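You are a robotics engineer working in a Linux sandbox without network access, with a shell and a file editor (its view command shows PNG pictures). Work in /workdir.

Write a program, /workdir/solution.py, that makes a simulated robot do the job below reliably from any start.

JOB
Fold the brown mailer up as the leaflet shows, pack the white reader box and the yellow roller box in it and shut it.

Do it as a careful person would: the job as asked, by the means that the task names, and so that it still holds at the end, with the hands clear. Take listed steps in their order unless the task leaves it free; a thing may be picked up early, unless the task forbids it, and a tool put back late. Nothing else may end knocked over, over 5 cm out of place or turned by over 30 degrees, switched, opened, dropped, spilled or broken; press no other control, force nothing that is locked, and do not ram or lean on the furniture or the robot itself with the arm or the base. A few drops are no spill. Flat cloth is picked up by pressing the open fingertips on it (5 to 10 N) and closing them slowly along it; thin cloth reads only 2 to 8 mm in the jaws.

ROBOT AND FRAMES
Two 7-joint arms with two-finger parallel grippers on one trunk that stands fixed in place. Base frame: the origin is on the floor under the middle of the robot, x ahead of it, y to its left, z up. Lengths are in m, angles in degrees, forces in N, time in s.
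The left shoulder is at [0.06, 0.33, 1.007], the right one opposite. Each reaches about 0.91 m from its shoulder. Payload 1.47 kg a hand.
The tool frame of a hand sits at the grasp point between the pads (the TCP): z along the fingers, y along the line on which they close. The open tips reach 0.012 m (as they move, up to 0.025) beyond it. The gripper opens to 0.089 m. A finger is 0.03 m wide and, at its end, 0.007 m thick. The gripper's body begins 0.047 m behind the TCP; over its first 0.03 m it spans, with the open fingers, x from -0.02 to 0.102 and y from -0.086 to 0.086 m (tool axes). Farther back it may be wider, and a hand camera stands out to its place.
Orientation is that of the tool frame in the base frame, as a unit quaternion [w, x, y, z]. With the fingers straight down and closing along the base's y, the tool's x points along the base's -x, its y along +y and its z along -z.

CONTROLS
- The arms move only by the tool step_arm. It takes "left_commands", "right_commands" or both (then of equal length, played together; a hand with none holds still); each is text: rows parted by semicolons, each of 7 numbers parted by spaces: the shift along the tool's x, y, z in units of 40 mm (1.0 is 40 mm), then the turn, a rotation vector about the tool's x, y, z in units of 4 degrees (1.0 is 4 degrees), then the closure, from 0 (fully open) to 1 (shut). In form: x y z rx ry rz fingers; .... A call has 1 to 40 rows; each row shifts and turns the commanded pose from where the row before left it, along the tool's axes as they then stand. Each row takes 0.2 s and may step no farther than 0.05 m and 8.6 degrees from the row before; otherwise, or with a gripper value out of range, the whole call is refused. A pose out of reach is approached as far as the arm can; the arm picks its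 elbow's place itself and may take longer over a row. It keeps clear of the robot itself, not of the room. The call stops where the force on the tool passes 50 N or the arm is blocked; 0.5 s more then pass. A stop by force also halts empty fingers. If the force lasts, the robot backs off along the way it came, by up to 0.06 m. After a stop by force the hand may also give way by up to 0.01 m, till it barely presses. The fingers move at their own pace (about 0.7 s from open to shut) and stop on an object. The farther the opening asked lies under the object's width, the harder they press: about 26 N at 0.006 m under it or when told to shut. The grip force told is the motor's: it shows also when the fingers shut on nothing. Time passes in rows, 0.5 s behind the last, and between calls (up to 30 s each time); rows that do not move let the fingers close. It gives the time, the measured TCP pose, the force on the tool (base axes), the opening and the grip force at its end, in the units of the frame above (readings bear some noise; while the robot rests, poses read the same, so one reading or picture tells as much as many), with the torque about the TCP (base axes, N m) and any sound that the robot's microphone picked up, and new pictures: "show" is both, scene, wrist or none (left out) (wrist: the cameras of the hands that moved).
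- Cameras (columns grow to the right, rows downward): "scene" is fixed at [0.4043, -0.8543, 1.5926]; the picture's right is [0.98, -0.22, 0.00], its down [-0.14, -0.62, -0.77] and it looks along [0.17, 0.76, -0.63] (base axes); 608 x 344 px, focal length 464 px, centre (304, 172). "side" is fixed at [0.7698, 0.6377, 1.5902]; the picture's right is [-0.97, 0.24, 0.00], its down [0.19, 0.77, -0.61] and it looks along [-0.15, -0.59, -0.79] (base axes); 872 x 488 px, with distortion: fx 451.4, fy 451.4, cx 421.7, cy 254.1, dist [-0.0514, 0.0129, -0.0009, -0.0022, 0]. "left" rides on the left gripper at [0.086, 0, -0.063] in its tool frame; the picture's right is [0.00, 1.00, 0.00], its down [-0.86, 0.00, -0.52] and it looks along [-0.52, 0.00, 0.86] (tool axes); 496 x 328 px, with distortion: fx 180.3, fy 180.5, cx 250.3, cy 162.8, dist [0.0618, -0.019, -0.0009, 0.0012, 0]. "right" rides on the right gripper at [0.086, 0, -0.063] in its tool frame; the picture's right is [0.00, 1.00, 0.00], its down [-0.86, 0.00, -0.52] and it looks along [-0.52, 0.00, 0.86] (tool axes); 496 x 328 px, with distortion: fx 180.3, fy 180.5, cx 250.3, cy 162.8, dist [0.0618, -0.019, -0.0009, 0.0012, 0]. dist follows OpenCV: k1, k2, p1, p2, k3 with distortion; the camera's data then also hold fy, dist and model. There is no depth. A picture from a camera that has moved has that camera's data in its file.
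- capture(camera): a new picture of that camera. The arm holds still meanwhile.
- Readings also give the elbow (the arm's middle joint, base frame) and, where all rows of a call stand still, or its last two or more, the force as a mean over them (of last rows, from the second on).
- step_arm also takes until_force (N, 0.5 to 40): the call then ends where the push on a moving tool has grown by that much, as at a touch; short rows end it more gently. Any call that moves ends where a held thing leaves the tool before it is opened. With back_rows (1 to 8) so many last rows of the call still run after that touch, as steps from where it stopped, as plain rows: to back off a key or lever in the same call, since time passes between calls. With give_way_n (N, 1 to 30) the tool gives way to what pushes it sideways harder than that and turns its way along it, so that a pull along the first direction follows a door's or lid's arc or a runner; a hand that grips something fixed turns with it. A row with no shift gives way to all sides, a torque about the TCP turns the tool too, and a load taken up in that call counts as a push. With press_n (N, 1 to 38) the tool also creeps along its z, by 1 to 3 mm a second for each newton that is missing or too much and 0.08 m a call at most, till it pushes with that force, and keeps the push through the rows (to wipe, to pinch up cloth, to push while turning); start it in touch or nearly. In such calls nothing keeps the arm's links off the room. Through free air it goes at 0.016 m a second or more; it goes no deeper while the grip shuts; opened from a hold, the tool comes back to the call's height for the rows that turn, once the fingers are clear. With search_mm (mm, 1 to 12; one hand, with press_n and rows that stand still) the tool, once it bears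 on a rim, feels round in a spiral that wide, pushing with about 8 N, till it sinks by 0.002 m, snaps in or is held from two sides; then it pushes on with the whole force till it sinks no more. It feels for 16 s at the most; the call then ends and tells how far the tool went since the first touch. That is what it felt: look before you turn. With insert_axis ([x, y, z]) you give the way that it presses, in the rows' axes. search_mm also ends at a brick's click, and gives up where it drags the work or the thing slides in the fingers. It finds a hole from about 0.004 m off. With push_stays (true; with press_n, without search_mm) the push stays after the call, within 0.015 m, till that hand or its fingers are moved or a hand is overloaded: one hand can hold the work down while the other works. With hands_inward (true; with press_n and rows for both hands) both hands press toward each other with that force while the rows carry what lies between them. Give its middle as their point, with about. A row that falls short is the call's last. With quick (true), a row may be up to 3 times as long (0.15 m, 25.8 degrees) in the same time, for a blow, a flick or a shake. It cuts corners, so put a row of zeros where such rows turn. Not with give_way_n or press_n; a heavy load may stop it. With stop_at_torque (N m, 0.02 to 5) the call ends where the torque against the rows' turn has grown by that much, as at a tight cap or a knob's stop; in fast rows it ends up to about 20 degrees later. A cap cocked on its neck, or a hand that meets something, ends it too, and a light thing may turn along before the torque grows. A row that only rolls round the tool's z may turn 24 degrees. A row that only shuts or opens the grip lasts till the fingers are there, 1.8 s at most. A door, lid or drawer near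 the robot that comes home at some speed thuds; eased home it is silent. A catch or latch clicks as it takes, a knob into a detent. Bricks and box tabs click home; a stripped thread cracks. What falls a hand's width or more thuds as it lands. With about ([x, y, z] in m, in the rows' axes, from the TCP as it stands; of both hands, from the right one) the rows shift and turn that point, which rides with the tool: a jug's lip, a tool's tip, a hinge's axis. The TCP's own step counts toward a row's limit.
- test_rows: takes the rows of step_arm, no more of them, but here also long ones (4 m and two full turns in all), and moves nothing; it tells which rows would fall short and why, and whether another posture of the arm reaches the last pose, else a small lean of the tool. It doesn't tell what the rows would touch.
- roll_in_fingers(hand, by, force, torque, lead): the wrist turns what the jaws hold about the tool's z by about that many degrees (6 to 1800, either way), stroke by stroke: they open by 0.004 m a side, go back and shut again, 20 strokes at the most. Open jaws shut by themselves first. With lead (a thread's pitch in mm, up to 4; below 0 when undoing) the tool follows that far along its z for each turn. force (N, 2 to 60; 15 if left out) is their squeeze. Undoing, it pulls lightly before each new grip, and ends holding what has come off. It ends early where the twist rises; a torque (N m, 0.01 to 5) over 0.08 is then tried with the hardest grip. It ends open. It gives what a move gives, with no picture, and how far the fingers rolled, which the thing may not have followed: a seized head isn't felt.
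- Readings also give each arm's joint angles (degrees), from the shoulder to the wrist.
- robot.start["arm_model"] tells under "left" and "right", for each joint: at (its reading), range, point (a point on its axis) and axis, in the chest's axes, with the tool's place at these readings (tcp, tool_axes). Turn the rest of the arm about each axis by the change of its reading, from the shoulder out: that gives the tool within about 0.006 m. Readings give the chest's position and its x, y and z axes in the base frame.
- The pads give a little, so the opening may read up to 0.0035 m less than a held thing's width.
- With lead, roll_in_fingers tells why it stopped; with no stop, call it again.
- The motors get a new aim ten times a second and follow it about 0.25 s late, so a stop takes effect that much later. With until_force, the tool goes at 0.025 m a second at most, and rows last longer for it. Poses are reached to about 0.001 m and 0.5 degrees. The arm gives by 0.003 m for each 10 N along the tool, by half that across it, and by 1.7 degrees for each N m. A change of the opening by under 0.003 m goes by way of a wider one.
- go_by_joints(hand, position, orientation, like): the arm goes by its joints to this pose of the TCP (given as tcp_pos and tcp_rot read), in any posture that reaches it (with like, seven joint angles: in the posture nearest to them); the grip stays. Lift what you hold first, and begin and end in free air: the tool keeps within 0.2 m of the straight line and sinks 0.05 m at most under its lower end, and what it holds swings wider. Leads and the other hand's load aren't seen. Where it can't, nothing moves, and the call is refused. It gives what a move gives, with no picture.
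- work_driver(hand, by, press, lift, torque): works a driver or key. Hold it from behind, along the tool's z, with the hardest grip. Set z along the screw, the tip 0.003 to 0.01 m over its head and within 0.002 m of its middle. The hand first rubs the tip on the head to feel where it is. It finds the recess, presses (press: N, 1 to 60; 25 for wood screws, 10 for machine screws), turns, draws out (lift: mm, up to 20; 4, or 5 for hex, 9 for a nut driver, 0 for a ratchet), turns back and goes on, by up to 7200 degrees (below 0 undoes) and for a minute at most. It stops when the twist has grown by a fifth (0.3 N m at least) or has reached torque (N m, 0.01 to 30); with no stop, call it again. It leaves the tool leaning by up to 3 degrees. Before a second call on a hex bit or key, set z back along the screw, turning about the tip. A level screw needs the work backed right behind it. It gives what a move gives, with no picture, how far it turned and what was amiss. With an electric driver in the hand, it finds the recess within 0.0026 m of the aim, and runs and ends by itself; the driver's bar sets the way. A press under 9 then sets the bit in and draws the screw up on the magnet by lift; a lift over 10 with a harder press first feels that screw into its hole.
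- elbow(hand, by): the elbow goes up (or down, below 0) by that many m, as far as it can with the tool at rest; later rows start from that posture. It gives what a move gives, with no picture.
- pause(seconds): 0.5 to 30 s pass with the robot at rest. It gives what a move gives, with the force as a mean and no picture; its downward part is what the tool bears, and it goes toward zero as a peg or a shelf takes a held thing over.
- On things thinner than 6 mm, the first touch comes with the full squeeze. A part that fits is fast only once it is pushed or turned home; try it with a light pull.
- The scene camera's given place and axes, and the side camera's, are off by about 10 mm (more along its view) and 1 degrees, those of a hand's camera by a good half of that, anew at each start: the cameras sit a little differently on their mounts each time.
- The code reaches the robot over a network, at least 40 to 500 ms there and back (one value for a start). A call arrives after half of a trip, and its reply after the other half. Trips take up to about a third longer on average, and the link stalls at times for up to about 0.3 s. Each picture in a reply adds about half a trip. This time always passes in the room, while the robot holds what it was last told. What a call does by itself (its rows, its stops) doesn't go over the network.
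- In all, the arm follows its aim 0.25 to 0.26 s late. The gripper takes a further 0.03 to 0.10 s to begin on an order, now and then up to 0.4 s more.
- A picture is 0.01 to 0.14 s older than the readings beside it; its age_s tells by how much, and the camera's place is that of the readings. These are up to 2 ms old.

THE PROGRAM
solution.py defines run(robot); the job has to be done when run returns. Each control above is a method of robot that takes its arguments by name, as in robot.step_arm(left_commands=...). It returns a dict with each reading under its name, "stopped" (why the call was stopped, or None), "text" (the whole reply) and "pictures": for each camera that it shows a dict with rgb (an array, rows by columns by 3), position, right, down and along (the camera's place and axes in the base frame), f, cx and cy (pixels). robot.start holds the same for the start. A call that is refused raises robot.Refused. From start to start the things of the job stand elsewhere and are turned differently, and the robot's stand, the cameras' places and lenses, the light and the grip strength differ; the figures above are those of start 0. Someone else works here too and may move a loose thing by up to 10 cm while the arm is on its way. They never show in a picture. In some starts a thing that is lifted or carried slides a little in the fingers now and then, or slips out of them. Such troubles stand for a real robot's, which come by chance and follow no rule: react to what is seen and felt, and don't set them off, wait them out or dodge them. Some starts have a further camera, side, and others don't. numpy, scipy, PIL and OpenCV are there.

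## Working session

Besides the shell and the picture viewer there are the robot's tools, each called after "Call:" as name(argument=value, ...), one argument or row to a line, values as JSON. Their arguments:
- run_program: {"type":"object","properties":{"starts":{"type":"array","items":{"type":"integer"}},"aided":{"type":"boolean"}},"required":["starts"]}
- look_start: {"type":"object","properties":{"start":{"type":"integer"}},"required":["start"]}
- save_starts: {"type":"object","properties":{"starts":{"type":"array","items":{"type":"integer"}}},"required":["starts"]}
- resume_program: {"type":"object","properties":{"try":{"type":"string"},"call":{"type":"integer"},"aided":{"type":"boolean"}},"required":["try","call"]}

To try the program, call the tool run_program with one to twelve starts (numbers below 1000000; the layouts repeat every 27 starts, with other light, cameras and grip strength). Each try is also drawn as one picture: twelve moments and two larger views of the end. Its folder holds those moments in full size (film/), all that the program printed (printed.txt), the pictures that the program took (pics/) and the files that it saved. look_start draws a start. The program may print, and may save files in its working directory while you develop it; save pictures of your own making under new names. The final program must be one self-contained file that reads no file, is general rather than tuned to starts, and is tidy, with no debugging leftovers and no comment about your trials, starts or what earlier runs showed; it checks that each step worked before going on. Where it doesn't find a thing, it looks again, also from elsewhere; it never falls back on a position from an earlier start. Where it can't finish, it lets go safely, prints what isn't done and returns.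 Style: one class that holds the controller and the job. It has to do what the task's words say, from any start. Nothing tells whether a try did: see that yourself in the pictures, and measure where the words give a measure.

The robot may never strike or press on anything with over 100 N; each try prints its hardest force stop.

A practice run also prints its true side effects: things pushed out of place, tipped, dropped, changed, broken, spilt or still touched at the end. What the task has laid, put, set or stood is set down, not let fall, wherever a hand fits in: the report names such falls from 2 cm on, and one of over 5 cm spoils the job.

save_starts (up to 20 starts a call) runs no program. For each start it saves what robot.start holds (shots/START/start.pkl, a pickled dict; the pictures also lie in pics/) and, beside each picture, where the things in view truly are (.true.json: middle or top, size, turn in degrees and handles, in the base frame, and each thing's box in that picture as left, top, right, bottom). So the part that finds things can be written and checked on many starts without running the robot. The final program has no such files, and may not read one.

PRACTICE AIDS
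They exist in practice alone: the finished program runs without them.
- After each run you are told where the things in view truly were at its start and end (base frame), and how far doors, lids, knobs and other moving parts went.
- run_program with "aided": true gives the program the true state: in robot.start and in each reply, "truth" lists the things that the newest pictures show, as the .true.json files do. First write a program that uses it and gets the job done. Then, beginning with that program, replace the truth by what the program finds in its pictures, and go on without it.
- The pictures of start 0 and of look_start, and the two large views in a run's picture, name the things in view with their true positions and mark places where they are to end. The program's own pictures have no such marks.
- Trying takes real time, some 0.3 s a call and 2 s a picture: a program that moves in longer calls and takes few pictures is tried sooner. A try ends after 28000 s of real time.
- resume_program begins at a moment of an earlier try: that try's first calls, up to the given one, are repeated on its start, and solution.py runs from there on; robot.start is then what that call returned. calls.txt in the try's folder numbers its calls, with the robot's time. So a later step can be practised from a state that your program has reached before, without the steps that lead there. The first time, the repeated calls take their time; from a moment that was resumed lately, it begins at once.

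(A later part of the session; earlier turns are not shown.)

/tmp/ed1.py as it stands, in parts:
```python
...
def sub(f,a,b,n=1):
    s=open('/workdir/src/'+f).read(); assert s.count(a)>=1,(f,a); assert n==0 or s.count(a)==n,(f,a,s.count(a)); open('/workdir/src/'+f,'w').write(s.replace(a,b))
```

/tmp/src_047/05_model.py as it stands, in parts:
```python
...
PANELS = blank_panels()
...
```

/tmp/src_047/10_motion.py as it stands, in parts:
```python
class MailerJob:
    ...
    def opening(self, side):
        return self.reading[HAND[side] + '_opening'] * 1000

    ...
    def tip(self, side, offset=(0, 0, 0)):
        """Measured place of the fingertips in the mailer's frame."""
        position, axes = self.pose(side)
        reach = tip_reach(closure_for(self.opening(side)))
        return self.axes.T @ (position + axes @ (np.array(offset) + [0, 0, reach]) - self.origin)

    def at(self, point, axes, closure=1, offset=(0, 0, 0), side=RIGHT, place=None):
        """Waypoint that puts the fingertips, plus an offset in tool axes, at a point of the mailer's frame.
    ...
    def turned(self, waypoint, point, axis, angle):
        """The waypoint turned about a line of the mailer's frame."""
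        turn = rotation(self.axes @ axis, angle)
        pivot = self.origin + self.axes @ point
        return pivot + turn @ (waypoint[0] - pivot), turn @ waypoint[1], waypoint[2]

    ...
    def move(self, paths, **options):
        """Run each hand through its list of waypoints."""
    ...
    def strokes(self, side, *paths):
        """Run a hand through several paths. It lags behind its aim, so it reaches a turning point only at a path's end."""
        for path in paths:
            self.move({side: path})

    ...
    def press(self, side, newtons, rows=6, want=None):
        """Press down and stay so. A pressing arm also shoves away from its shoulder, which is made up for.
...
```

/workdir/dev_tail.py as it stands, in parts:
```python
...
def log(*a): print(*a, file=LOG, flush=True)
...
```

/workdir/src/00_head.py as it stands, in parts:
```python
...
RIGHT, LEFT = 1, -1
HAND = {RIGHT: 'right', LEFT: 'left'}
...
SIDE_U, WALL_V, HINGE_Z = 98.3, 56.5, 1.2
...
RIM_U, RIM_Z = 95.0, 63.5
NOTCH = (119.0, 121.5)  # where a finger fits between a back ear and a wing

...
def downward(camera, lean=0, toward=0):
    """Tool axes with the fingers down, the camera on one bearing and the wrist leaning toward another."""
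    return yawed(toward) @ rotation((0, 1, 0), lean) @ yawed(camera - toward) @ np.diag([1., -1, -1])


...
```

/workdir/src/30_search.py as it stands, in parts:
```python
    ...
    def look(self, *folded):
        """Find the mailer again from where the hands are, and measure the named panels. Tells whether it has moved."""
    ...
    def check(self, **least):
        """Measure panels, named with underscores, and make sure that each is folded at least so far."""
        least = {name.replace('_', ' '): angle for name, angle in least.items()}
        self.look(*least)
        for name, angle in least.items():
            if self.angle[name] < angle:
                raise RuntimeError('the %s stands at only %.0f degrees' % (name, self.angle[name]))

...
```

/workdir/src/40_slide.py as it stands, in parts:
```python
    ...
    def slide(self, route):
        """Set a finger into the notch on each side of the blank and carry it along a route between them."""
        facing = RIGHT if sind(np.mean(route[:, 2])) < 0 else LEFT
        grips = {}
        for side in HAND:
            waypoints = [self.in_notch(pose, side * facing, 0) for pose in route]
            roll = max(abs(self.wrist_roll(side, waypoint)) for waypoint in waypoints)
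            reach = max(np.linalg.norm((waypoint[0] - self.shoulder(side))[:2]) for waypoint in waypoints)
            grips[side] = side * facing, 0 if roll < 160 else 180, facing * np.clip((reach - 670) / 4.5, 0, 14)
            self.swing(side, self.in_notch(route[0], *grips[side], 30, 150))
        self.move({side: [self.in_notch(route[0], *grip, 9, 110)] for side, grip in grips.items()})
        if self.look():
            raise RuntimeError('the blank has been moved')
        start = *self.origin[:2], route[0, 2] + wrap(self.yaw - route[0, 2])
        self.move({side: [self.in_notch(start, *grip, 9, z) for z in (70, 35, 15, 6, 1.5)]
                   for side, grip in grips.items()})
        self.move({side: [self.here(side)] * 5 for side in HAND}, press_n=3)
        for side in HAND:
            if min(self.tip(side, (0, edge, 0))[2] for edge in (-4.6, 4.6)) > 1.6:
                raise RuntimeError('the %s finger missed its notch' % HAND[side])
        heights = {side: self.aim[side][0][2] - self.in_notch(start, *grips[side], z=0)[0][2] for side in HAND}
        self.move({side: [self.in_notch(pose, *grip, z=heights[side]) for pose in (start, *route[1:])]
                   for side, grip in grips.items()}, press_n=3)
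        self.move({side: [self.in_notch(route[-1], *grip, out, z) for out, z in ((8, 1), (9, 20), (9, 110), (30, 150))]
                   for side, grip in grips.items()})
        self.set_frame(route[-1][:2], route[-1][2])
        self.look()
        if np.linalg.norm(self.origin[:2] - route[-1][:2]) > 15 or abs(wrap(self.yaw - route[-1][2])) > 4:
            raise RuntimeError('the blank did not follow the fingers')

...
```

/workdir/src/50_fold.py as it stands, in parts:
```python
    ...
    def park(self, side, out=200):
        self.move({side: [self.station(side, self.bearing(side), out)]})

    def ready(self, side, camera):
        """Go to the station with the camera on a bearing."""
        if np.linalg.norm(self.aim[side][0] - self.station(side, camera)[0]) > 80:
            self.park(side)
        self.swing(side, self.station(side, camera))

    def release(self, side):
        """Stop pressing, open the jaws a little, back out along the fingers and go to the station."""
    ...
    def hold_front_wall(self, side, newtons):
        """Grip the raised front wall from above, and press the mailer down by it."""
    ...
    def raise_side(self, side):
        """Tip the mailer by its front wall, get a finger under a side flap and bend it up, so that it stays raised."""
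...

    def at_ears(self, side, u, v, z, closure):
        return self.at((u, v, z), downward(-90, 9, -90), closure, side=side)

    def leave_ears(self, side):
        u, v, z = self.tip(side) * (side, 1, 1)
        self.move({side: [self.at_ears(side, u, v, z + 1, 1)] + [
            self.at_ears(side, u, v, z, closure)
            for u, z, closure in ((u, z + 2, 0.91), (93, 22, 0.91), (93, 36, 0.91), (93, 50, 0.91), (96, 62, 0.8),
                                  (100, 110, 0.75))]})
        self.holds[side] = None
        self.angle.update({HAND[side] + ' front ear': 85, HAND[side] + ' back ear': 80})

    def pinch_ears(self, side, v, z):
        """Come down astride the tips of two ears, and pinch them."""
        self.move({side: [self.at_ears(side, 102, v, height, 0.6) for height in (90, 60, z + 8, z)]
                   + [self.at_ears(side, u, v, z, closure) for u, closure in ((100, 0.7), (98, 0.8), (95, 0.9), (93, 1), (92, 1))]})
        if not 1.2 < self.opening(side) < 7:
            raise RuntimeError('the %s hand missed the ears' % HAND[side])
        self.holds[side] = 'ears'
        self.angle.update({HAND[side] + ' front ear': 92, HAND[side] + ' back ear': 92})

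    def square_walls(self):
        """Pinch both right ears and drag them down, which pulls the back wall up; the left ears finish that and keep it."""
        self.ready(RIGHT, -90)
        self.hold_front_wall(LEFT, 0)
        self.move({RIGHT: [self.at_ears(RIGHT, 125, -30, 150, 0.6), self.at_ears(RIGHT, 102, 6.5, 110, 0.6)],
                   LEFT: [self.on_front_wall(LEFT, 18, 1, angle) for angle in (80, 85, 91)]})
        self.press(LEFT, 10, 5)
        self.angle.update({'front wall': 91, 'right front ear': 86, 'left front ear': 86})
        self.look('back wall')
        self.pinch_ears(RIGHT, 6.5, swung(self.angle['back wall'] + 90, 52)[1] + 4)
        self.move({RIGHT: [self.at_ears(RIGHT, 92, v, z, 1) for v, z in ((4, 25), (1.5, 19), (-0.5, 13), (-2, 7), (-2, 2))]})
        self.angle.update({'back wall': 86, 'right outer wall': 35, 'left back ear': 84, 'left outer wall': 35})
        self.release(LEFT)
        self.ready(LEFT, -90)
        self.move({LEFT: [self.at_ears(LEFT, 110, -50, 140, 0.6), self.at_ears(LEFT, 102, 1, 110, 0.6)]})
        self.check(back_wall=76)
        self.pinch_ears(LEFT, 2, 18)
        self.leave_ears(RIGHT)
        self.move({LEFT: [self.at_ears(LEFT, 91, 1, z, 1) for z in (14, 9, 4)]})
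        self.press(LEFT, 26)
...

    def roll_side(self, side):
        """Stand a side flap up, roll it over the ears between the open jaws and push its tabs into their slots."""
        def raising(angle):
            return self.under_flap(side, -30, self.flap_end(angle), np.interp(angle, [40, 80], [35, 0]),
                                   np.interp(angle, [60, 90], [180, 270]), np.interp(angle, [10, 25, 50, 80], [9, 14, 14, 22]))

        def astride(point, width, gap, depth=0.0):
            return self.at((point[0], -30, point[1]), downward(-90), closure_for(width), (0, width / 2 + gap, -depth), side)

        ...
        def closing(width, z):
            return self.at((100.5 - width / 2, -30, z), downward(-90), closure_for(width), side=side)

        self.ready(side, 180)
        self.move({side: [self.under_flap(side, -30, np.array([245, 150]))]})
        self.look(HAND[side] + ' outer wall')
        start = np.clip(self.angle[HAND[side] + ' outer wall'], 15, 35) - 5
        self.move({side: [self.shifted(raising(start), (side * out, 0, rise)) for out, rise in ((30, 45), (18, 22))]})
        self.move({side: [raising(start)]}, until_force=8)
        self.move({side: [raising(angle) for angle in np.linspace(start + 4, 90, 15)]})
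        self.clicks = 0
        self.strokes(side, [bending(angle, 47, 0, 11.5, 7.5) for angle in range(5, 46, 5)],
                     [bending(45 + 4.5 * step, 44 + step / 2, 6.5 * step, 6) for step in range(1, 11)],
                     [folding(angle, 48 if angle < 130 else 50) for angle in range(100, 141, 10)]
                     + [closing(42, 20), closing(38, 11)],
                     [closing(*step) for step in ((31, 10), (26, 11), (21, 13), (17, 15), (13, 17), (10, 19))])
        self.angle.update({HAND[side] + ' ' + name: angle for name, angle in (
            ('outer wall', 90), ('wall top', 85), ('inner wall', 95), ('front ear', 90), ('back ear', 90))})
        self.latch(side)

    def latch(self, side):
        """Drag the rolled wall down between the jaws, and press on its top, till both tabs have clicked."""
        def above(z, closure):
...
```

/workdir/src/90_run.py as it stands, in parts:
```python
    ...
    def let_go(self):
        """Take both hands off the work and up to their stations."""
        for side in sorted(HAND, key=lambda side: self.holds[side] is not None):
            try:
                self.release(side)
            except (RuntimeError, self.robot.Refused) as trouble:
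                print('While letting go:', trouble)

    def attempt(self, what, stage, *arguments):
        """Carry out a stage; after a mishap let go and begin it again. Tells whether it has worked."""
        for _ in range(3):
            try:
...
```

View /workdir/v/a.png

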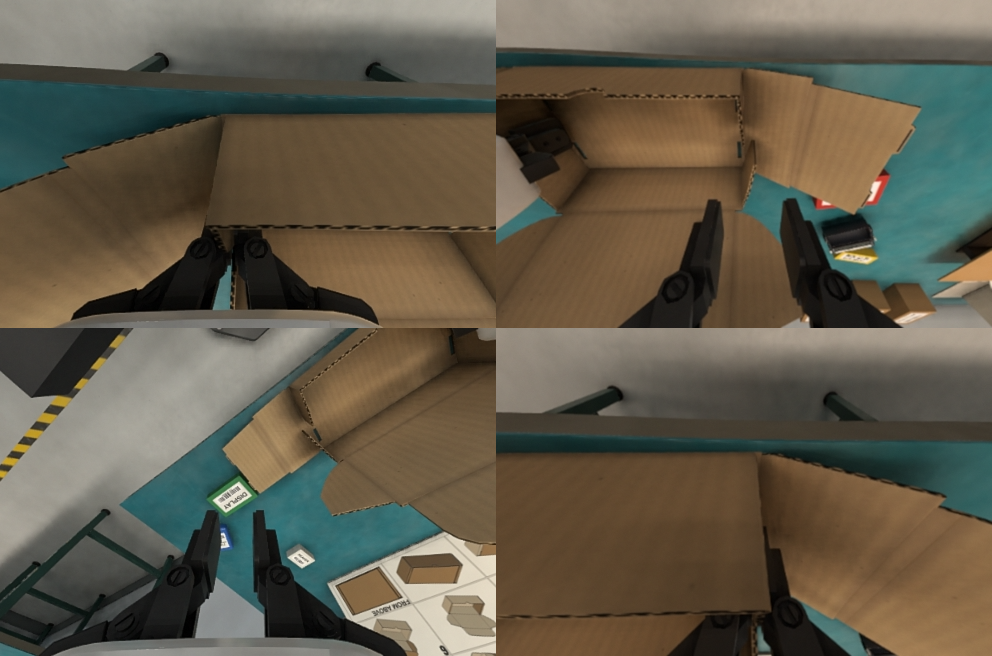

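```bash
cd /workdir; for r in 050_start0 050_start26; do echo "### $r"; sed 's/  */ /g' runs/$r/log.txt | grep -v survey | cut -c1-175 | sed -n '1,24p'; done; sed 's/  */ /g' runs/050_start7/log.txt | grep -v survey | cut -c1-175 | sed -n '4,12p'
```

```text
### 050_start0
== STAGE 0 place the blank 0.0
 BOX white reader box {'middle': array([ 654., -308., 749.]), 'yaw': np.float64(38.0), 'size': (56, 40, 18)} [0.653, -0.307, 0.749] 39.0
 BOX yellow roller box {'middle': array([806., 376., 749.]), 'yaw': np.float64(93.0), 'size': (78, 30, 18)} [0.806, 0.377, 0.749] -85.0
 ROUTE 395.0 [551.9 96.9 -75.3] [500. 80. -82.] 14
 33.7 slide:795 R [148.8 131.4 151.6] 0 F[-0.1 -0.3 0.6] L [-23.1 -37.7 189.4] 0 F[ 0.2 -0.6 0.1] G22,20 
 35.0 slide:795 R [148.8 131.5 150.7] 0 F[ 0. -0.7 0.4] L [-148.4 131.1 149.5] 0 F[ 0.4 0.6 -0.4] G21,20 
 36.0 slide:796 R [128.9 124.4 110.5] 0 F[-0.4 -0.6 0.5] L [-129. 125.2 111.5] 0 F[-1.1 -0.1 0.8] G21,21 
 LOOK slide:797 q0.95 err [-0.6 -0.5] -0.3 at 552 97 -75.3 tilt 0 
 38.4 slide:800 R [127.7 125.6 1.5] 0 F[-0.3 -0.2 0. ] L [-128.6 126.4 2.7] 0 F[ 0.3 -0.1 0.2] G21,20 
 40.0 slide:802 R [127.6 126.5 1. ] 0 F[-1. -1.7 3.2] L [-128.8 125.5 0.1] 0 F[-0.3 -1.4 3. ] G20,20 
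 43.4 slide:807 R [133.9 51.9 3.4] 0 F[0.6 1. 5.2] L [-104.3 77.5 0.3] 0 F[-4.5 1.1 1.5] G21,20 
 45.5 slide:809 R [168.7 56.2 150.7] 0 F[ 0.3 0. -0.2] L [-128.5 95.9 150.6] 0 F[-0.4 -0.2 0.4] G21,21 rbe1 llw1
 LOOK slide:812 q0.96 err [-0.5 -0.3] 0.4 at 531 76 -72.6 tilt 0 
== TROUBLE RuntimeError('the blank did not follow the fingers')
 47.9 release:868 R [154.1 57.4 231.8] 0 F[ 0.7 0.5 -0.6] L [-137.2 129.2 150.4] 0 F[ 0.2 0.4 -0.4] G21,20 rbe1 llw1
 49.5 release:870 R [181.4 -89. 211. ] 0 F[-0.5 0.6 0. ] L [-137.2 129.1 150.5] 0 F[-0.2 0.5 0. ] G21,20 llw1
 51.6 release:868 R [181.4 -88.6 211.1] 0 F[-0.5 -0.4 -0.8] L [-136.9 127.3 235.7] 0 F[-0.3 -0.5 -0.1] G21,20 llw1
 53.6 release:870 R [181.5 -88.5 211. ] 0 F[-0.2 0.8 0. ] L [-197.5 31.2 208.6] 0 F[-0.3 0.2 -0.4] G21,20 
 BOX white reader box {'middle': array([ 653., -308., 749.]), 'yaw': np.float64(41.0), 'size': (56, 40, 18)} [0.653, -0.307, 0.749] 39.0
 BOX yellow roller box {'middle': array([805., 376., 749.]), 'yaw': np.float64(95.0), 'size': (78, 30, 18)} [0.806, 0.377, 0.749] -85.0
 ROUTE 395.0 [530.4 76.1 -72.6] [500. 80. -82.] 10
 89.9 slide:795 R [149.1 132.1 151.1] 0 F[ 0.2 -0.8 -0.1] L [-38.8 -10.1 189.9] 0 F[1.7 0.2 0.5] G21,20 rbe1
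 91.9 slide:795 R [149.3 131.5 150.9] 0 F[ 1. 0.1 -1.1] L [-148.3 131.8 150.2] 0 F[ 0.3 0.2 -0.2] G21,20 rbe1 llw1
 93.7 slide:796 R [127.8 123.8 111.1] 0 F[-0.4 -0.2 0.1] L [-128.6 123.7 110.1] 0 F[0.4 0.4 0.5] G21,20 rbe1 llw1
### 050_start26
== STAGE 0 place the blank 0.0
 BOX white reader box {'middle': array([ 742., -183., 749.]), 'yaw': np.float64(38.0), 'size': (56, 40, 18)} [0.743, -0.184, 0.749] 39.0
 BOX yellow roller box {'middle': array([780., 448., 749.]), 'yaw': np.float64(90.0), 'size': (78, 30, 18)} [0.777, 0.443, 0.749] 89.0
 ROUTE 445.0 [577.2 95.9 -93.3] [520. 70. -86.] 16
 40.2 slide:795 R [149.6 131.7 150.1] 0 F[-0.6 -0.1 -0.3] L [ -9.5 -68.2 190.9] 0 F[-0.4 -0.1 -0.2] G22,23 
 42.6 slide:795 R [148.9 131.8 150.4] 0 F[0.9 0.6 0.7] L [-147.9 131.5 150.7] 0 F[ 0.7 0.5 -0.2] G22,23 
 44.2 slide:796 R [127.1 124.3 111.3] 0 F[ 0.2 0. -0.1] L [-127.9 125.3 110.1] 0 F[ 0.3 0.1 -0.4] G22,22 
 LOOK slide:797 q0.95 err [-0.4 -0.2] -0.3 at 578 96 -93.3 tilt 0 
 46.3 slide:800 R [127.4 124.7 2.1] 0 F[-0.4 0.5 0.2] L [-127.1 126.8 2. ] 0 F[ 0.2 -1.2 2.2] G22,23 
 47.9 slide:802 R [126.9 124.8 0.6] 0 F[ 0.9 -1. 3.7] L [-127.1 126.6 1.8] 0 F[-0.3 1.4 1.9] G22,23 
== TROUBLE RuntimeError('the left finger missed its notch')
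 49.4 release:868 R [126.5 115.9 86.1] 0 F[ 0. -0.1 1.3] L [-127.5 124.7 0.2] 0 F[-0. -1.1 2.7] G23,23 
 51.0 release:870 R [202.8 -20.4 209.9] 0 F[0.4 1.1 1.1] L [-127.1 125.2 0.3] 0 F[0.6 0.1 0.2] G22,23 
 52.5 release:868 R [202.8 -20.5 209.6] 0 F[ 0. -0.1 0. ] L [-128. 124.5 83.7] 0 F[-0.2 -0.9 0.4] G22,22 
 54.4 release:870 R [202.7 -20.5 209.7] 0 F[-0. 0.8 -0.3] L [-197.6 -41.3 210.9] 0 F[ 0.9 0.7 -0.3] G23,23 
 BOX white reader box {'middle': array([ 742., -184., 749.]), 'yaw': np.float64(39.0), 'size': (56, 40, 18)} [0.743, -0.184, 0.749] 39.0
 BOX yellow roller box {'middle': array([778., 444., 749.]), 'yaw': np.float64(86.0), 'size': (78, 30, 18)} [0.777, 0.443, 0.749] 89.0
 ROUTE 445.0 [577.1 95.9 -93.2] [520. 70. -86.] 16
 91.3 slide:795 R [148.7 131.6 150.9] 0 F[ 0.2 0.2 -0.3] L [-10.5 -66.8 189.5] 0 F[ 0.3 -0.2 0.1] G22,23 
 93.0 slide:795 R [148.6 131.7 150.6] 0 F[ 1.2 0.3 -0.4] L [-149.5 131.4 150.2] 0 F[ 0. -0.3 0.3] G22,23 
 93.9 slide:796 R [128.6 125.4 111.2] 0 F[-0.3 -0. 0.7] L [-128.4 124. 111. ] 0 F[-0.2 -0.3 0.3] G22,22 
 LOOK slide:797 q0.95 err [-0.7 0.9] -0.2 at 579 97 -93.2 tilt 0 
 96.0 slide:800 R [128.9 124.5 1. ] 0 F[ 0.6 -0.3 0.7] L [-127.8 123.9 1.1] 0 F[-0.2 -0. 0.5] G22,22 
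 97.5 slide:802 R [129.4 125.2 0.5] 0 F[ 0.3 -1.5 3.9] L [-127.4 124. 0.1] 0 F[-0.2 -2.4 3. ] G23,23 
 ROUTE 345.0 [ 493. -2.5 -129.5] [490. -20. -90.] 17
 36.2 slide:795 R [149.5 131.5 150. ] 0 F[-0.3 -0.4 0.4] L [-96.3 -58.8 190.4] 0 F[ 0.4 -0.5 0. ] G22,23 
 38.2 slide:795 R [148.8 131.1 149.9] 0 F[ 0.2 0.4 -0.1] L [-149. 131.9 150.1] 0 F[0.2 0.3 0. ] G23,24 
 39.2 slide:796 R [127.7 124.2 110.4] 0 F[-0.1 0.4 -0.2] L [-127.8 123.8 110.2] 0 F[-0.2 -0.1 0.1] G23,22 
 LOOK slide:797 q0.96 err [-0. 0.5] -0.6 at 493 -2 -129.6 tilt 0 
 41.6 slide:800 R [127.7 124.4 1.4] 0 F[ 0.3 0.1 -0.3] L [-127.9 124.1 1.5] 0 F[-0.3 0.9 -0.5] G23,23 
 43.2 slide:802 R [127.6 124.6 0.3] 0 F[0.9 0.1 2.2] L [-127.9 124.2 0.3] 0 F[ 0.5 -1.9 3.4] G23,23 
 47.3 slide:807 R [ 30.3 178.5 0.4] 0 F[1.9 0.9 2.7] L [-152.7 24.7 3.2] 0 F[0.6 0.7 2.3] G23,23 
 49.5 slide:809 R [ 47.6 204.2 150.3] 0 F[-0.9 -0.1 0.1] L [-182.2 15.1 151.4] 0 F[ 0.5 -0.3 1.3] G23,22 
```

```bash
cd /workdir; cat /tmp/ed1.py; cp -r src /tmp/src_050; cat > /tmp/e1.py <<'E'
exec(open('/tmp/ed1.py').read())
s=open('/workdir/src/50_fold.py').read()
a=s.index('    def at_ears('); b=s.index('    def roll_side(')
new='''    def at_ears(self, side, u, v, z, closure):
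        return self.at((u, v, z), downward(-90, 9, -90), closure, side=side)

    def pinch_ears(self, side, astride):
        """Come down astride of ears that flare out, draw them in and pinch them."""
        self.move({side: [astride(102, 0.6, rise) for rise in (60, 30, 10, 0)]
                   + [astride(u, closure) for u, closure in ((100, 0.7), (98, 0.8), (96, 0.9), (94, 1), (94, 1))]})
        if not 1.2 < self.opening(side) < 7:
            raise RuntimeError('the %s hand missed the ears' % HAND[side])
        self.holds[side] = 'ears'

    def leave_ears(self, side):
        u, v, z = self.tip(side) * (side, 1, 1)
        self.move({side: [self.at_ears(side, u, v, z + 1, 1)] + [
            self.at_ears(side, u, v, z, closure)
            for u, z, closure in ((u, z + 2, 0.91), (93, 22, 0.91), (93, 36, 0.91), (93, 50, 0.91), (96, 62, 0.8),
                                  (100, 110, 0.75))]})
        self.holds[side] = None
        self.angle.update({HAND[side] + ' front ear': 85, HAND[side] + ' back ear': 80})

    def square_walls(self):
        """Pull the back wall up as far as the front wall stands, then pinch both left ears and pull both walls upright."""
        def on_back_ear(angle, u=94, closure=1, rise=0):
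            upright = self.at((u, WALL_V - 38, 19 + rise), downward(-90, 16, -90), closure)
            return self.turned(upright, (0, WALL_V, HINGE_Z), (-1, 0, 0), 90 - angle)

        def on_left_ears(u=94, closure=1, rise=0):
            return self.at_ears(LEFT, u, 0.5, 26 + rise, closure)

        self.ready(RIGHT, -90)
        self.hold_front_wall(LEFT, 12)
        self.move({RIGHT: [self.at_ears(RIGHT, 125, -30, 150, 0.6), self.at_ears(RIGHT, 102, 6.5, 110, 0.6)]})
        self.look('back wall')
        start = self.angle['back wall']
        self.pinch_ears(RIGHT, lambda *where: on_back_ear(start, *where))
        self.move({RIGHT: [on_back_ear(angle) for angle in np.linspace(start, 79, 6)]})
        self.angle.update({'back wall': 78, 'right back ear': 90})
        self.release(LEFT)
        self.ready(LEFT, -90)
        self.move({LEFT: [self.at_ears(LEFT, 110, -50, 140, 0.6), on_left_ears(102, 0.6, 84)]})
        self.check(back_wall=70)
        self.pinch_ears(LEFT, on_left_ears)
        self.move({RIGHT: [on_back_ear(angle) for angle in np.linspace(79, 91, 6)],
                   LEFT: [on_left_ears(rise=rise) for rise in np.linspace(0, -17, 6)]})
        self.press(LEFT, 26)
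        self.release(RIGHT)
        self.angle.update({'front wall': 90, 'back wall': 90, 'left front ear': 91, 'left back ear': 91,
                           'right front ear': 86, 'right back ear': 82, 'left outer wall': 30, 'right outer wall': 33})
        self.check(back_wall=86)

'''
open('/workdir/src/50_fold.py','w').write(s[:a]+new+s[b:])
sub('40_slide.py',"""for side in HAND}, press_n=3)""","""for side in HAND}, press_n=8)""")
sub('40_slide.py',"""for side, grip in grips.items()}, press_n=3)""","""for side, grip in grips.items()}, press_n=8)""")
sub('90_run.py',"""                print('While letting go:', trouble)
""","""                print('While letting go:', trouble)
        if self.angle['right inner wall'] < 60:
            for name in PANELS:
                self.angle[name] = min([self.angle[name]] + [rest for end, rest in RESTS.items() if name.endswith(end)])
""")
sub('00_head.py',"""NOTCH = (119.0""","""RESTS = {'front wall': 74, 'back wall': 65, 'ear': 76, 'outer wall': 42}  # how far up they stay by themselves
NOTCH = (119.0""")
E
python /tmp/e1.py; cat build.py; grep -n "" runs/050_start20/calls.txt | awk -F'[ :]+' '$0 ~ /25[89]\.|260\./' | head
```

```text
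import re
def sub(f,a,b,n=1):
    s=open('/workdir/src/'+f).read(); assert s.count(a)>=1,(f,a); assert n==0 or s.count(a)==n,(f,a,s.count(a)); open('/workdir/src/'+f,'w').write(s.replace(a,b))
import glob,sys
def build(extra=''):
    open('/workdir/solution.py','w').write(''.join(open(f).read() for f in sorted(glob.glob('/workdir/src/*.py')))+extra)
if __name__=='__main__':
    a=sys.argv[1:]   # LAST TROUBLES [RESUME]
    build(open('/workdir/dev_tail.py').read()+'CHEAT=%r;LAST=%s;TROUBLES=%s;RESUME=%r\n'%(a[0].endswith('c'),a[0].rstrip('c'),a[1],a[2] if len(a)>2 else None) if a else '')
149:149 259.7 s step_arm
150:150 259.7 s capture
151:151 259.8 s capture
```

```bash
cd /workdir; python build.py 9 1 /workdir/runs/050_start20/stage8.pkl && python -c "import solution"
```

```text
(no output)
```

Call:
resume_program(
  try="050_start20",
  call=151,
  aided=true,
)

```text
start 20: the program ran to its end; ended at 381 s after 73 calls; force stops 1, the hardest at 50 N; side effects: spares right front ear is still touched; spares left front ear is still touched; spares left back ear is still touched; spares left side is still touched; picture: runs/051_start20/film.png
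truly, at the start (base frame, m): brown mailer middle [0.485, -0.08, 0.742], turned -26.0 degrees; white reader box middle [0.587, -0.321, 0.749], turned 26.0 degrees; brown mailer inside top [0.487, -0.077, 0.743], turned -26.0 degrees; yellow roller box middle [0.63, 0.359, 0.749], turned -174.0 degrees; brown mailer left lid wing middle [0.463, 0.123, 0.742], turned to -0.0 degrees (shut 90.0, open 0.0); spare printer module middle [0.521, 0.285, 0.756], turned -96.0 degrees; brown mailer left back ear middle [0.415, 0.05, 0.742], turned to -0.0 degrees (shut 90.0, open 0.0); red keypad box middle [0.302, 0.241, 0.749], turned -97.0 degrees; brown mailer lid middle [0.561, 0.074, 0.742], turned to -0.0 degrees (shut 90.0, open 0.0); brown mailer tuck flap middle [0.597, 0.148, 0.741], turned to 0.0 degrees (shut 90.0, open 0.0); brown mailer back wall middle [0.524, -0.002, 0.742], turned to 0.0 degrees (shut 90.0, open 0.0); brown mailer left wall top middle [0.339, -0.008, 0.742], turned to -0.0 degrees (shut 90.0, open 0.0); brown mailer left inner wall middle [0.309, 0.007, 0.742], turned to -0.0 degrees (shut 90.0, open 0.0); brown mailer left outer wall middle [0.369, -0.023, 0.742], turned to 0.0 degrees (shut 90.0, open 0.0); brown mailer right lid wing middle [0.66, 0.027, 0.742], turned to -0.0 degrees (shut 90.0, open 0.0); brown mailer left front ear middle [0.34, -0.104, 0.742], turned to -0.0 degrees (shut 90.0, open 0.0)
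truly, at the end (base frame, m): brown mailer middle [0.414, 0.023, 0.742], turned -87.0 degrees; white reader box middle [0.587, -0.321, 0.749], turned 26.0 degrees; brown mailer inside top [0.418, 0.023, 0.744], turned -87.0 degrees; yellow roller box middle [0.63, 0.359, 0.749], turned -174.0 degrees; brown mailer right front ear middle [0.388, -0.073, 0.771], turned to 90.0 degrees (shut 90.0, open 0.0); brown mailer left front ear middle [0.378, 0.116, 0.77], turned to 90.3 degrees (shut 90.0, open 0.0); brown mailer left back ear middle [0.439, 0.12, 0.77], turned to 90.3 degrees (shut 90.0, open 0.0); brown mailer left outer wall middle [0.407, 0.148, 0.757], turned to 31.5 degrees (shut 90.0, open 0.0); brown mailer right outer wall middle [0.42, -0.105, 0.751], turned to 15.4 degrees (shut 90.0, open 0.0); brown mailer left wall top middle [0.406, 0.176, 0.775], turned to 1.0 degrees (shut 90.0, open 0.0); brown mailer right back ear middle [0.449, -0.071, 0.771], turned to 87.1 degrees (shut 90.0, open 0.0); brown mailer right wall top middle [0.422, -0.137, 0.761], turned to 2.0 degrees (shut 90.0, open 0.0); brown mailer left inner wall middle [0.405, 0.204, 0.793], turned to 1.1 degrees (shut 90.0, open 0.0); brown mailer right inner wall middle [0.423, -0.165, 0.778], turned to 15.2 degrees (shut 90.0, open 0.0); brown mailer front wall middle [0.358, 0.021, 0.772], turned to 91.4 degrees (shut 90.0, open 0.0); brown mailer left lid wing middle [0.459, 0.136, 0.858], turned to 0.7 degrees (shut 90.0, open 0.0)
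truly, parts that move: brown mailer left lid wing turns from 90 (shut) to 0 (open) degrees: -0 at the start, -0 to 0.9 on the way, 0.7 at the end; brown mailer left back ear turns from 90 (shut) to 0 (open) degrees: -0 at the start, -4.7 to 150 on the way, 90.3 at the end; brown mailer lid turns from 90 (shut) to 0 (open) degrees: -0 at the start, -0 to 1.7 on the way, 0.4 at the end; brown mailer tuck flap turns from 90 (shut) to 0 (open) degrees: 0 at the start, 0 to 0 on the way, 0 at the end; brown mailer back wall turns from 90 (shut) to 0 (open) degrees: 0 at the start, -0.1 to 139.5 on the way, 92.4 at the end; brown mailer left wall top turns from 90 (shut) to 0 (open) degrees: -0 at the start, -0.2 to 8.2 on the way, 1 at the end; brown mailer left inner wall turns from 90 (shut) to 0 (open) degrees: -0 at the start, -0 to 7.3 on the way, 1.1 at the end; brown mailer left outer wall turns from 90 (shut) to 0 (open) degrees: 0 at the start, 0 to 90.6 on the way, 31.5 at the end
Trying to roll in the right wall: the arm was stopped: stopped in row 3 (right hand): the force on the tool passed its limit at 50 N (the readings are from after the stop); the commanded pose is now the measured one
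Trying to roll in the right wall: the right wall is not rolled in
quit at 380.6
```

```bash
cd /workdir; python lg.py 051_start20 259 385 all | cut -c1-170
```

```text
261 square_wa:1118 R(199 -42 210)o0 L(-50 -62 18)o3 G23,25 fw75 lfe74 low41 lbe75 bw60 rfe77 row42 rbe75
263 square_wa:1118 R(197 -42 210)o0
265 hold_fron:896 L(-51 -63 18)o3 F-6,-6,22
268 square_wa:1120 R(102 8 111)o36 L(-51 -62 17)o3 F-1,-1,10 G0,24
 LOOK square_walls:1121 q0.80 err [-0.7 0.7] 0.2 at 412 20 -86.8 tilt 0 *bw63/ lfe78/74 lbe119/75 
272 pinch_ear:1094 R(95 31 35)o3 L(-49 -62 17)o3 F-0,-2,12 G25,25 rbe90
274 square_wa:1124 R(95 23 27)o3 bw76
275 release:865 L(-54 -66 21)o31 G25,0 fw71
277 release:869 L(-49 -84 99)o31
278 release:871 L(-200 -17 209)o31
284 square_wa:1127 L(-201 -18 210)o31
285 square_wa:1128 L(-102 1 110)o36
 LOOK square_walls:1129 q0.85 err [-0.5 0.5] 0.0 at 412 21 -87.0 tilt 0 *bw79/76 rfe79/77 lfe78/74 lbe119/75 
288 pinch_ear:1094 L(-94 -1 26)o2 F-2,-0,3 G24,25 lfe90 lbe90 low38
291 square_wa:1131 R(95 19 19)o3 F1,3,2 L(-93 0 15)o3 F-3,-6,15 lfe92 lbe92
292 square_wa:1133 L(-94 1 13)o3 F-2,1,23 row36
295 release:865 R(97 18 19)o31 L(-94 1 9)o3 F-2,-0,25 G0,24 lfe90 lbe90 rfe73 row15
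296 release:869 R(97 -8 99)o31 fw89 bw92
298 release:871 R(199 -42 210)o31
 LOOK square_walls:1137 q0.87 err [-0.4 0.9] -0.9 at 413 20 -87.9 tilt 0 *bw92/92 rbe82/89 low35/38 
== STAGE 9 roll in the right wall 297.8 
300 roll_side:1159 R(199 -37 210)o31 L(-94 -1 8)o3 F-2,1,24
302 roll_side:1160 R(250 -31 130)o0 G23,25
 LOOK roll_side:1161 q0.98 err [-0.9 1.2] -0.1 at 413 20 -87.1 tilt 0 *row16/ riw-1/1 
303 roll_side:1163 R(248 -31 30)o0 low36
305 roll_side:1164 R(246 -30 26)o0
 !! stopped in row 1 (right hand): the force on the tool changed by as much as was asked; the commanded pose now lies on the row's line, as far along as the tool got 
306 roll_side:1165 R(238 -27 27)o0 F1,0,5 L(-94 -1 8)o3 G0,26
 !! stopped in row 3 (right hand): the force on the tool passed its limit at 50 N (the readings are from after the stop); the commanded pose is now the measured one 
== TROUBLE RuntimeError('the arm was stopped: stopped in row 3 (right hand): the force on the tool passed its limit at 50 N (the readings are from after the stop); the co
307 release:869 R(288 -28 98)o0
309 release:871 R(200 -38 209)o0 rbe87
310 release:865 L(-94 1 13)o30 G0,0 lfe78 low26 lbe77 fw74 bw69 rfe75
312 release:869 L(-94 -15 92)o30 lfe74 low31 fw70 bw67
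313 release:871 L(-201 -21 210)o30 row25 rbe75
315 square_wa:1118 R(199 -39 210)o0
320 hold_fron:887
 LOOK hold_front_wall:888 q0.94 err [-0.4 0.6] -0.1 at 412 21 -87.1 tilt 0 lfe76/74 
324 hold_fron:890 R(200 -38 210)o0 L(-50 -60 18)o3 G0,25 lbe75 fw74
326 hold_fron:896 L(-50 -61 16)o3 F-2,-1,11 bw65
329 square_wa:1120 R(104 6 110)o36 L(-50 -61 16)o3 F-5,-4,20
 LOOK square_walls:1121 q0.86 err [-0.1 1.2] -0.3 at 412 22 -87.3 tilt 0 *bw67/65 lfe76/74 
332 pinch_ear:1094 R(95 28 33)o3 G26,25 rbe90
336 square_wa:1124 R(95 22 27)o3 F0,2,1 L(-49 -62 16)o3 F-3,-1,14 bw76
337 release:865 R(94 22 26)o3 F0,-2,3 L(-51 -64 17)o31 G25,0 fw72
339 release:869 L(-48 -83 100)o31
340 release:871 L(-202 -22 212)o31
346 square_wa:1127 L(-201 -20 210)o31
348 square_wa:1128 L(-102 1 112)o36
 LOOK square_walls:1129 q0.90 err [-0.4 0.7] -0.2 at 413 23 -87.2 tilt 0 *bw80/77 lfe76/74 
351 pinch_ear:1094 R(95 22 26)o3 F1,-1,3 L(-95 2 27)o3 G24,25 lfe89 lbe89
353 square_wa:1131 R(95 19 19)o3 F-0,3,1 L(-93 2 17)o3 F-2,-6,14 lfe91 lbe92
355 square_wa:1133 R(95 19 19)o3 L(-94 2 15)o3 F-2,-1,24
356 release:865 R(95 19 19)o31 L(-94 2 11)o3 F-2,-2,26 G0,25 rbe87 lbe90 row20
357 release:869 R(96 -8 99)o31 fw88 bw92 row18
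359 release:871 R(198 -41 211)o31
 LOOK square_walls:1137 q0.92 err [-0.7 0.4] -0.6 at 414 24 -87.6 tilt 0 *bw93/92 rbe82/87 
361 roll_side:1159 R(199 -38 210)o31 L(-94 0 10)o3 F-1,-1,25
363 roll_side:1160 R(251 -30 128)o0 G22,26
 LOOK roll_side:1161 q0.97 err [-0.5 0.8] -0.1 at 415 24 -87.1 tilt 0 *row18/ riw-2/1 
364 roll_side:1163 R(249 -31 36)o0
366 roll_side:1164 R(240 -31 26)o0 fw90
 !! stopped in row 1 (right hand): the force on the tool changed by as much as was asked; the commanded pose now lies on the row's line, as far along as the tool got 
370 roll_side:1165 R(109 -31 107)o0 L(-95 1 9)o3 F-3,0,26 row10
373 roll_side:1167 R(78 -29 90)o0
375 roll_side:1167 R(88 -28 65)o64 G0,25 rwt2
378 roll_side:1167 R(83 -30 11)o39 rfe83 row15 riw15
379 roll_side:1167 R(96 -29 19)o10
381 latch:1182 R(95 -29 20)o3 F-3,0,0 G25,26 rfe90
== TROUBLE RuntimeError('the right wall is not rolled in') 
```

```bash
cd /workdir; python - <<'E'
import re
for l in open('runs/051_start20/log.txt'):
    m=re.match(r'\s*([\d.]+) (\S+)',l)
    if m and (287<float(m[1])<303 or 350<float(m[1])<380): print(m[1],m[2],*re.findall(r'\b(?:rfe|rbe|row|fw|bw|riw|rwt)-?\d+',l))
E
grep -A12 "^30[56]" runs/051_start20/raw.txt | grep -i "force\|moment" | head -8; ls runs/051_start20/film
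```

```text
288.2 pinch_ears:1094 rbe90 row41 rwt1 rfe77 riw1 bw76
290.7 square_walls:1131 rbe90 row41 rfe77 rwt1 riw1
292.4 square_walls:1133 rbe90 row36 rfe77 rwt1 riw1
294.9 release:865 rbe89 rfe73 row15 rwt1 riw1
296.3 release:869 rfe73 rbe89 fw89 bw92
297.8 release:871 fw89 bw92 rbe89
300.0 roll_side:1159 fw89 bw92 rbe89
301.6 roll_side:1160 fw89 bw92 riw1
351.0 pinch_ears:1094 rbe90 row25 rfe75 rwt1 riw1 bw77
352.9 square_walls:1131 rbe91 row25 rfe75 rwt1 riw1
354.6 square_walls:1133 rbe91 row25 rfe75 rwt1 riw1
356.0 release:865 rbe87 rfe75 row20 rwt1 riw1
357.4 release:869 rfe75 rbe87 fw88 bw92 row18
358.9 release:871 fw89 bw92 rbe87
361.1 roll_side:1159 fw89 bw92 rbe87
362.6 roll_side:1160 fw89 bw92 riw1
364.1 roll_side:1163 fw89 bw92 riw1 rwt1
365.6 roll_side:1164 riw1 rwt1 fw90 bw92
370.3 roll_side:1165 rfe76 fw90 bw92 rbe87 row10
372.7 roll_side:1167 rfe76 rbe87 fw90 bw92
375.2 roll_side:1167 rfe76 rbe87 row10 fw91 rwt2
377.7 roll_side:1167 rfe83 row15 rbe87 rwt2 fw91 riw15
379.4 roll_side:1167 rfe84 row15 rbe87 rwt2 riw15 fw91
left_force: [-0.4, -0.5, -0.2]
left_moment: [0.04, 0.01, 0.0]
left_grip_force: 25.9
right_force: [0.2, -1.0, 4.9]
right_moment: [-0.05, 0.02, -0.01]
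00_0s.png
01_33s.png
02_62s.png
03_82s.png
04_103s.png
05_124s.png
06_159s.png
07_191s.png
08_226s.png
09_268s.png
10_337s.png
11_381s.png
```

View /workdir/runs/051_start20/film.png

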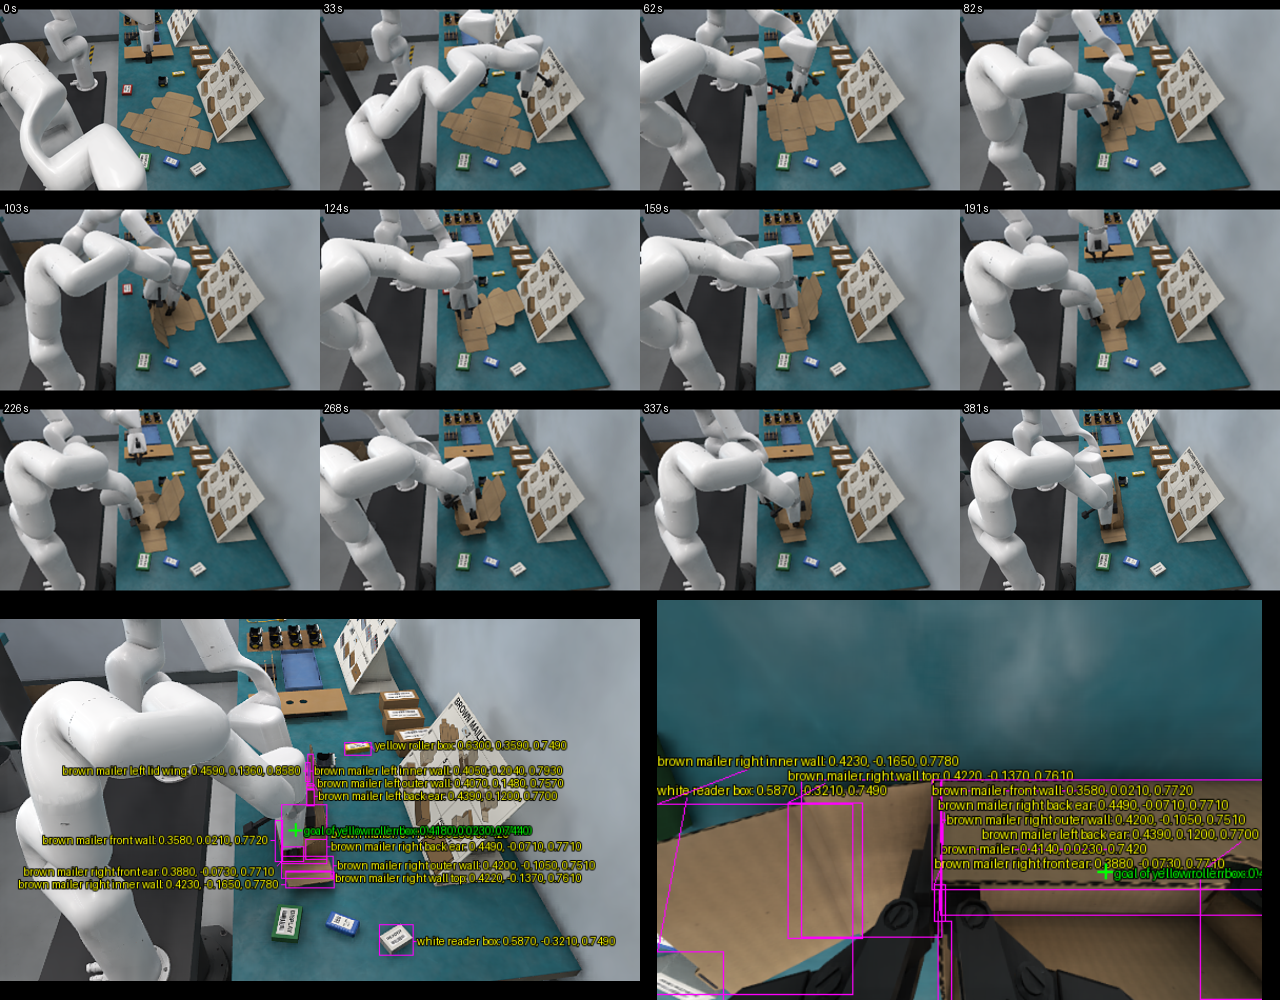

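```bash
cd /workdir; cat > /tmp/e1.py <<'E'
exec(open('/tmp/ed1.py').read())
s=open('/workdir/src/50_fold.py').read()
a=s.index('    def square_walls('); b=s.index('    def roll_side(')
new='''    def square_walls(self):
        """Pull the back wall up as far as the front wall stands, then pinch both left ears and pull both walls upright.

        The right hand meanwhile keeps its ears drawn in, or they would come down on the flap and flatten it."""
        def on_back_ear(angle, u=94, closure=1, rise=0):
            upright = self.at((u, WALL_V - 38, 19 + rise), downward(-90, 16, -90), closure)
            return self.turned(upright, (0, WALL_V, HINGE_Z), (-1, 0, 0), 90 - angle)

        def on_ears(side, u=94, closure=1, rise=0):
            return self.at_ears(side, u, 0.5, 26 + rise, closure)

        if not self.holds[LEFT]:
            self.raise_sunken_flaps()
        self.ready(RIGHT, -90)
        self.hold_front_wall(LEFT, 12)
        self.move({RIGHT: [self.at_ears(RIGHT, 125, -30, 150, 0.6), on_ears(RIGHT, 102, 0.6, 84)]})
        self.look('back wall')
        start = self.angle['back wall']
        self.pinch_ears(RIGHT, lambda *where: on_back_ear(start, *where))
        self.move({RIGHT: [on_back_ear(angle) for angle in np.linspace(start, 78, 6)]})
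        self.angle.update({'back wall': 77, 'right back ear': 90})
        self.release(LEFT)
        self.ready(LEFT, -90)
        self.move({LEFT: [self.at_ears(LEFT, 110, -50, 140, 0.6), on_ears(LEFT, 102, 0.6, 84)]})
        self.check(back_wall=68)
        self.pinch_ears(LEFT, lambda *where: on_ears(LEFT, *where))
        self.strokes(RIGHT, [on_back_ear(78, 98, 0.7), on_back_ear(78, 102, 0.6)],
                     [on_ears(RIGHT, u, closure) for u, closure in ((102, 0.6), (102, 0.6), (99, 0.7), (96, 0.8), (92, 0.9))])
        self.move({LEFT: [on_ears(LEFT, rise=rise) for rise in np.linspace(0, -17, 6)]})
        self.press(LEFT, 30, 16)
        self.move({RIGHT: [on_ears(RIGHT, u, closure, rise) for u, closure, rise in (
            (93, 0.9, 12), (93, 0.9, 24), (96, 0.8, 36), (100, 0.75, 84))]})
        self.holds[RIGHT] = None
        self.park(RIGHT)
        self.angle.update({'front wall': 90, 'back wall': 90, 'left front ear': 91, 'left back ear': 91,
                           'right front ear': 86, 'right back ear': 86, 'left outer wall': 35, 'right outer wall': 36})
        self.check(back_wall=86)

    def raise_sunken_flaps(self):
        for side in HAND:
            self.ready(side, 180)
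        self.look('left outer wall', 'right outer wall')
        for side in (LEFT, RIGHT):
            if self.angle[HAND[side] + ' outer wall'] < 30:
                self.raise_side(side)
        if self.holds[RIGHT]:
            self.release(RIGHT)

'''
open('/workdir/src/50_fold.py','w').write(s[:a]+new+s[b:])
sub('50_fold.py',"""        self.move({side: [raising(start)]}, until_force=8)
""","""        self.move({side: [raising(start)]}, until_force=8)
        if self.reading['stopped']:
            raise RuntimeError('the finger cannot get under the %s flap' % HAND[side])
""")
sub('50_fold.py',"""        self.angle.update({HAND[side] + ' ' + name: angle for name, angle in (
            ('outer wall', 90), ('wall top', 85), ('inner wall', 95), ('front ear', 90), ('back ear', 90))})
        self.latch(side)
""","""        self.latch(side)
        self.angle.update({HAND[side] + ' ' + name: angle for name, angle in (
            ('outer wall', 90), ('wall top', 85), ('inner wall', 95), ('front ear', 90), ('back ear', 90))})
""")
E
python /tmp/e1.py; python build.py 10 1 /workdir/runs/050_start20/stage8.pkl && python -c "import solution"; grep -h "stopped in row 1 (.* hand): the force on the tool changed" runs/04[78]*/log.txt | wc -l; grep -B1 "changed by as much" runs/04[78]*/log.txt | grep -v "^--\|changed by" | awk '{print $1,$2,$3}' | tr '\n' ';'
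```

```text
14
runs/047_start2/log.txt- 438.0 set_down:1290;runs/047_start2/log.txt- 466.8 set_down:1290;runs/047_start25/log.txt- 440.0 set_down:1290;runs/047_start25/log.txt- 485.5 set_down:1290;runs/048_start1/log.txt- 78.0 set_down:1307;runs/048_start1/log.txt- 568.7 set_down:1307;runs/048_start1/log.txt- 599.1 set_down:1307;runs/048_start3/log.txt- 439.4 set_down:1307;runs/048_start3/log.txt- 484.1 set_down:1307;runs/048_start6/log.txt- 53.3 set_down:1307;runs/048_start6/log.txt- 434.1 set_down:1307;runs/048_start6/log.txt- 473.3 set_down:1307;runs/048_start8/log.txt- 431.9 set_down:1307;runs/048_start8/log.txt- 473.8 set_down:1307;
```

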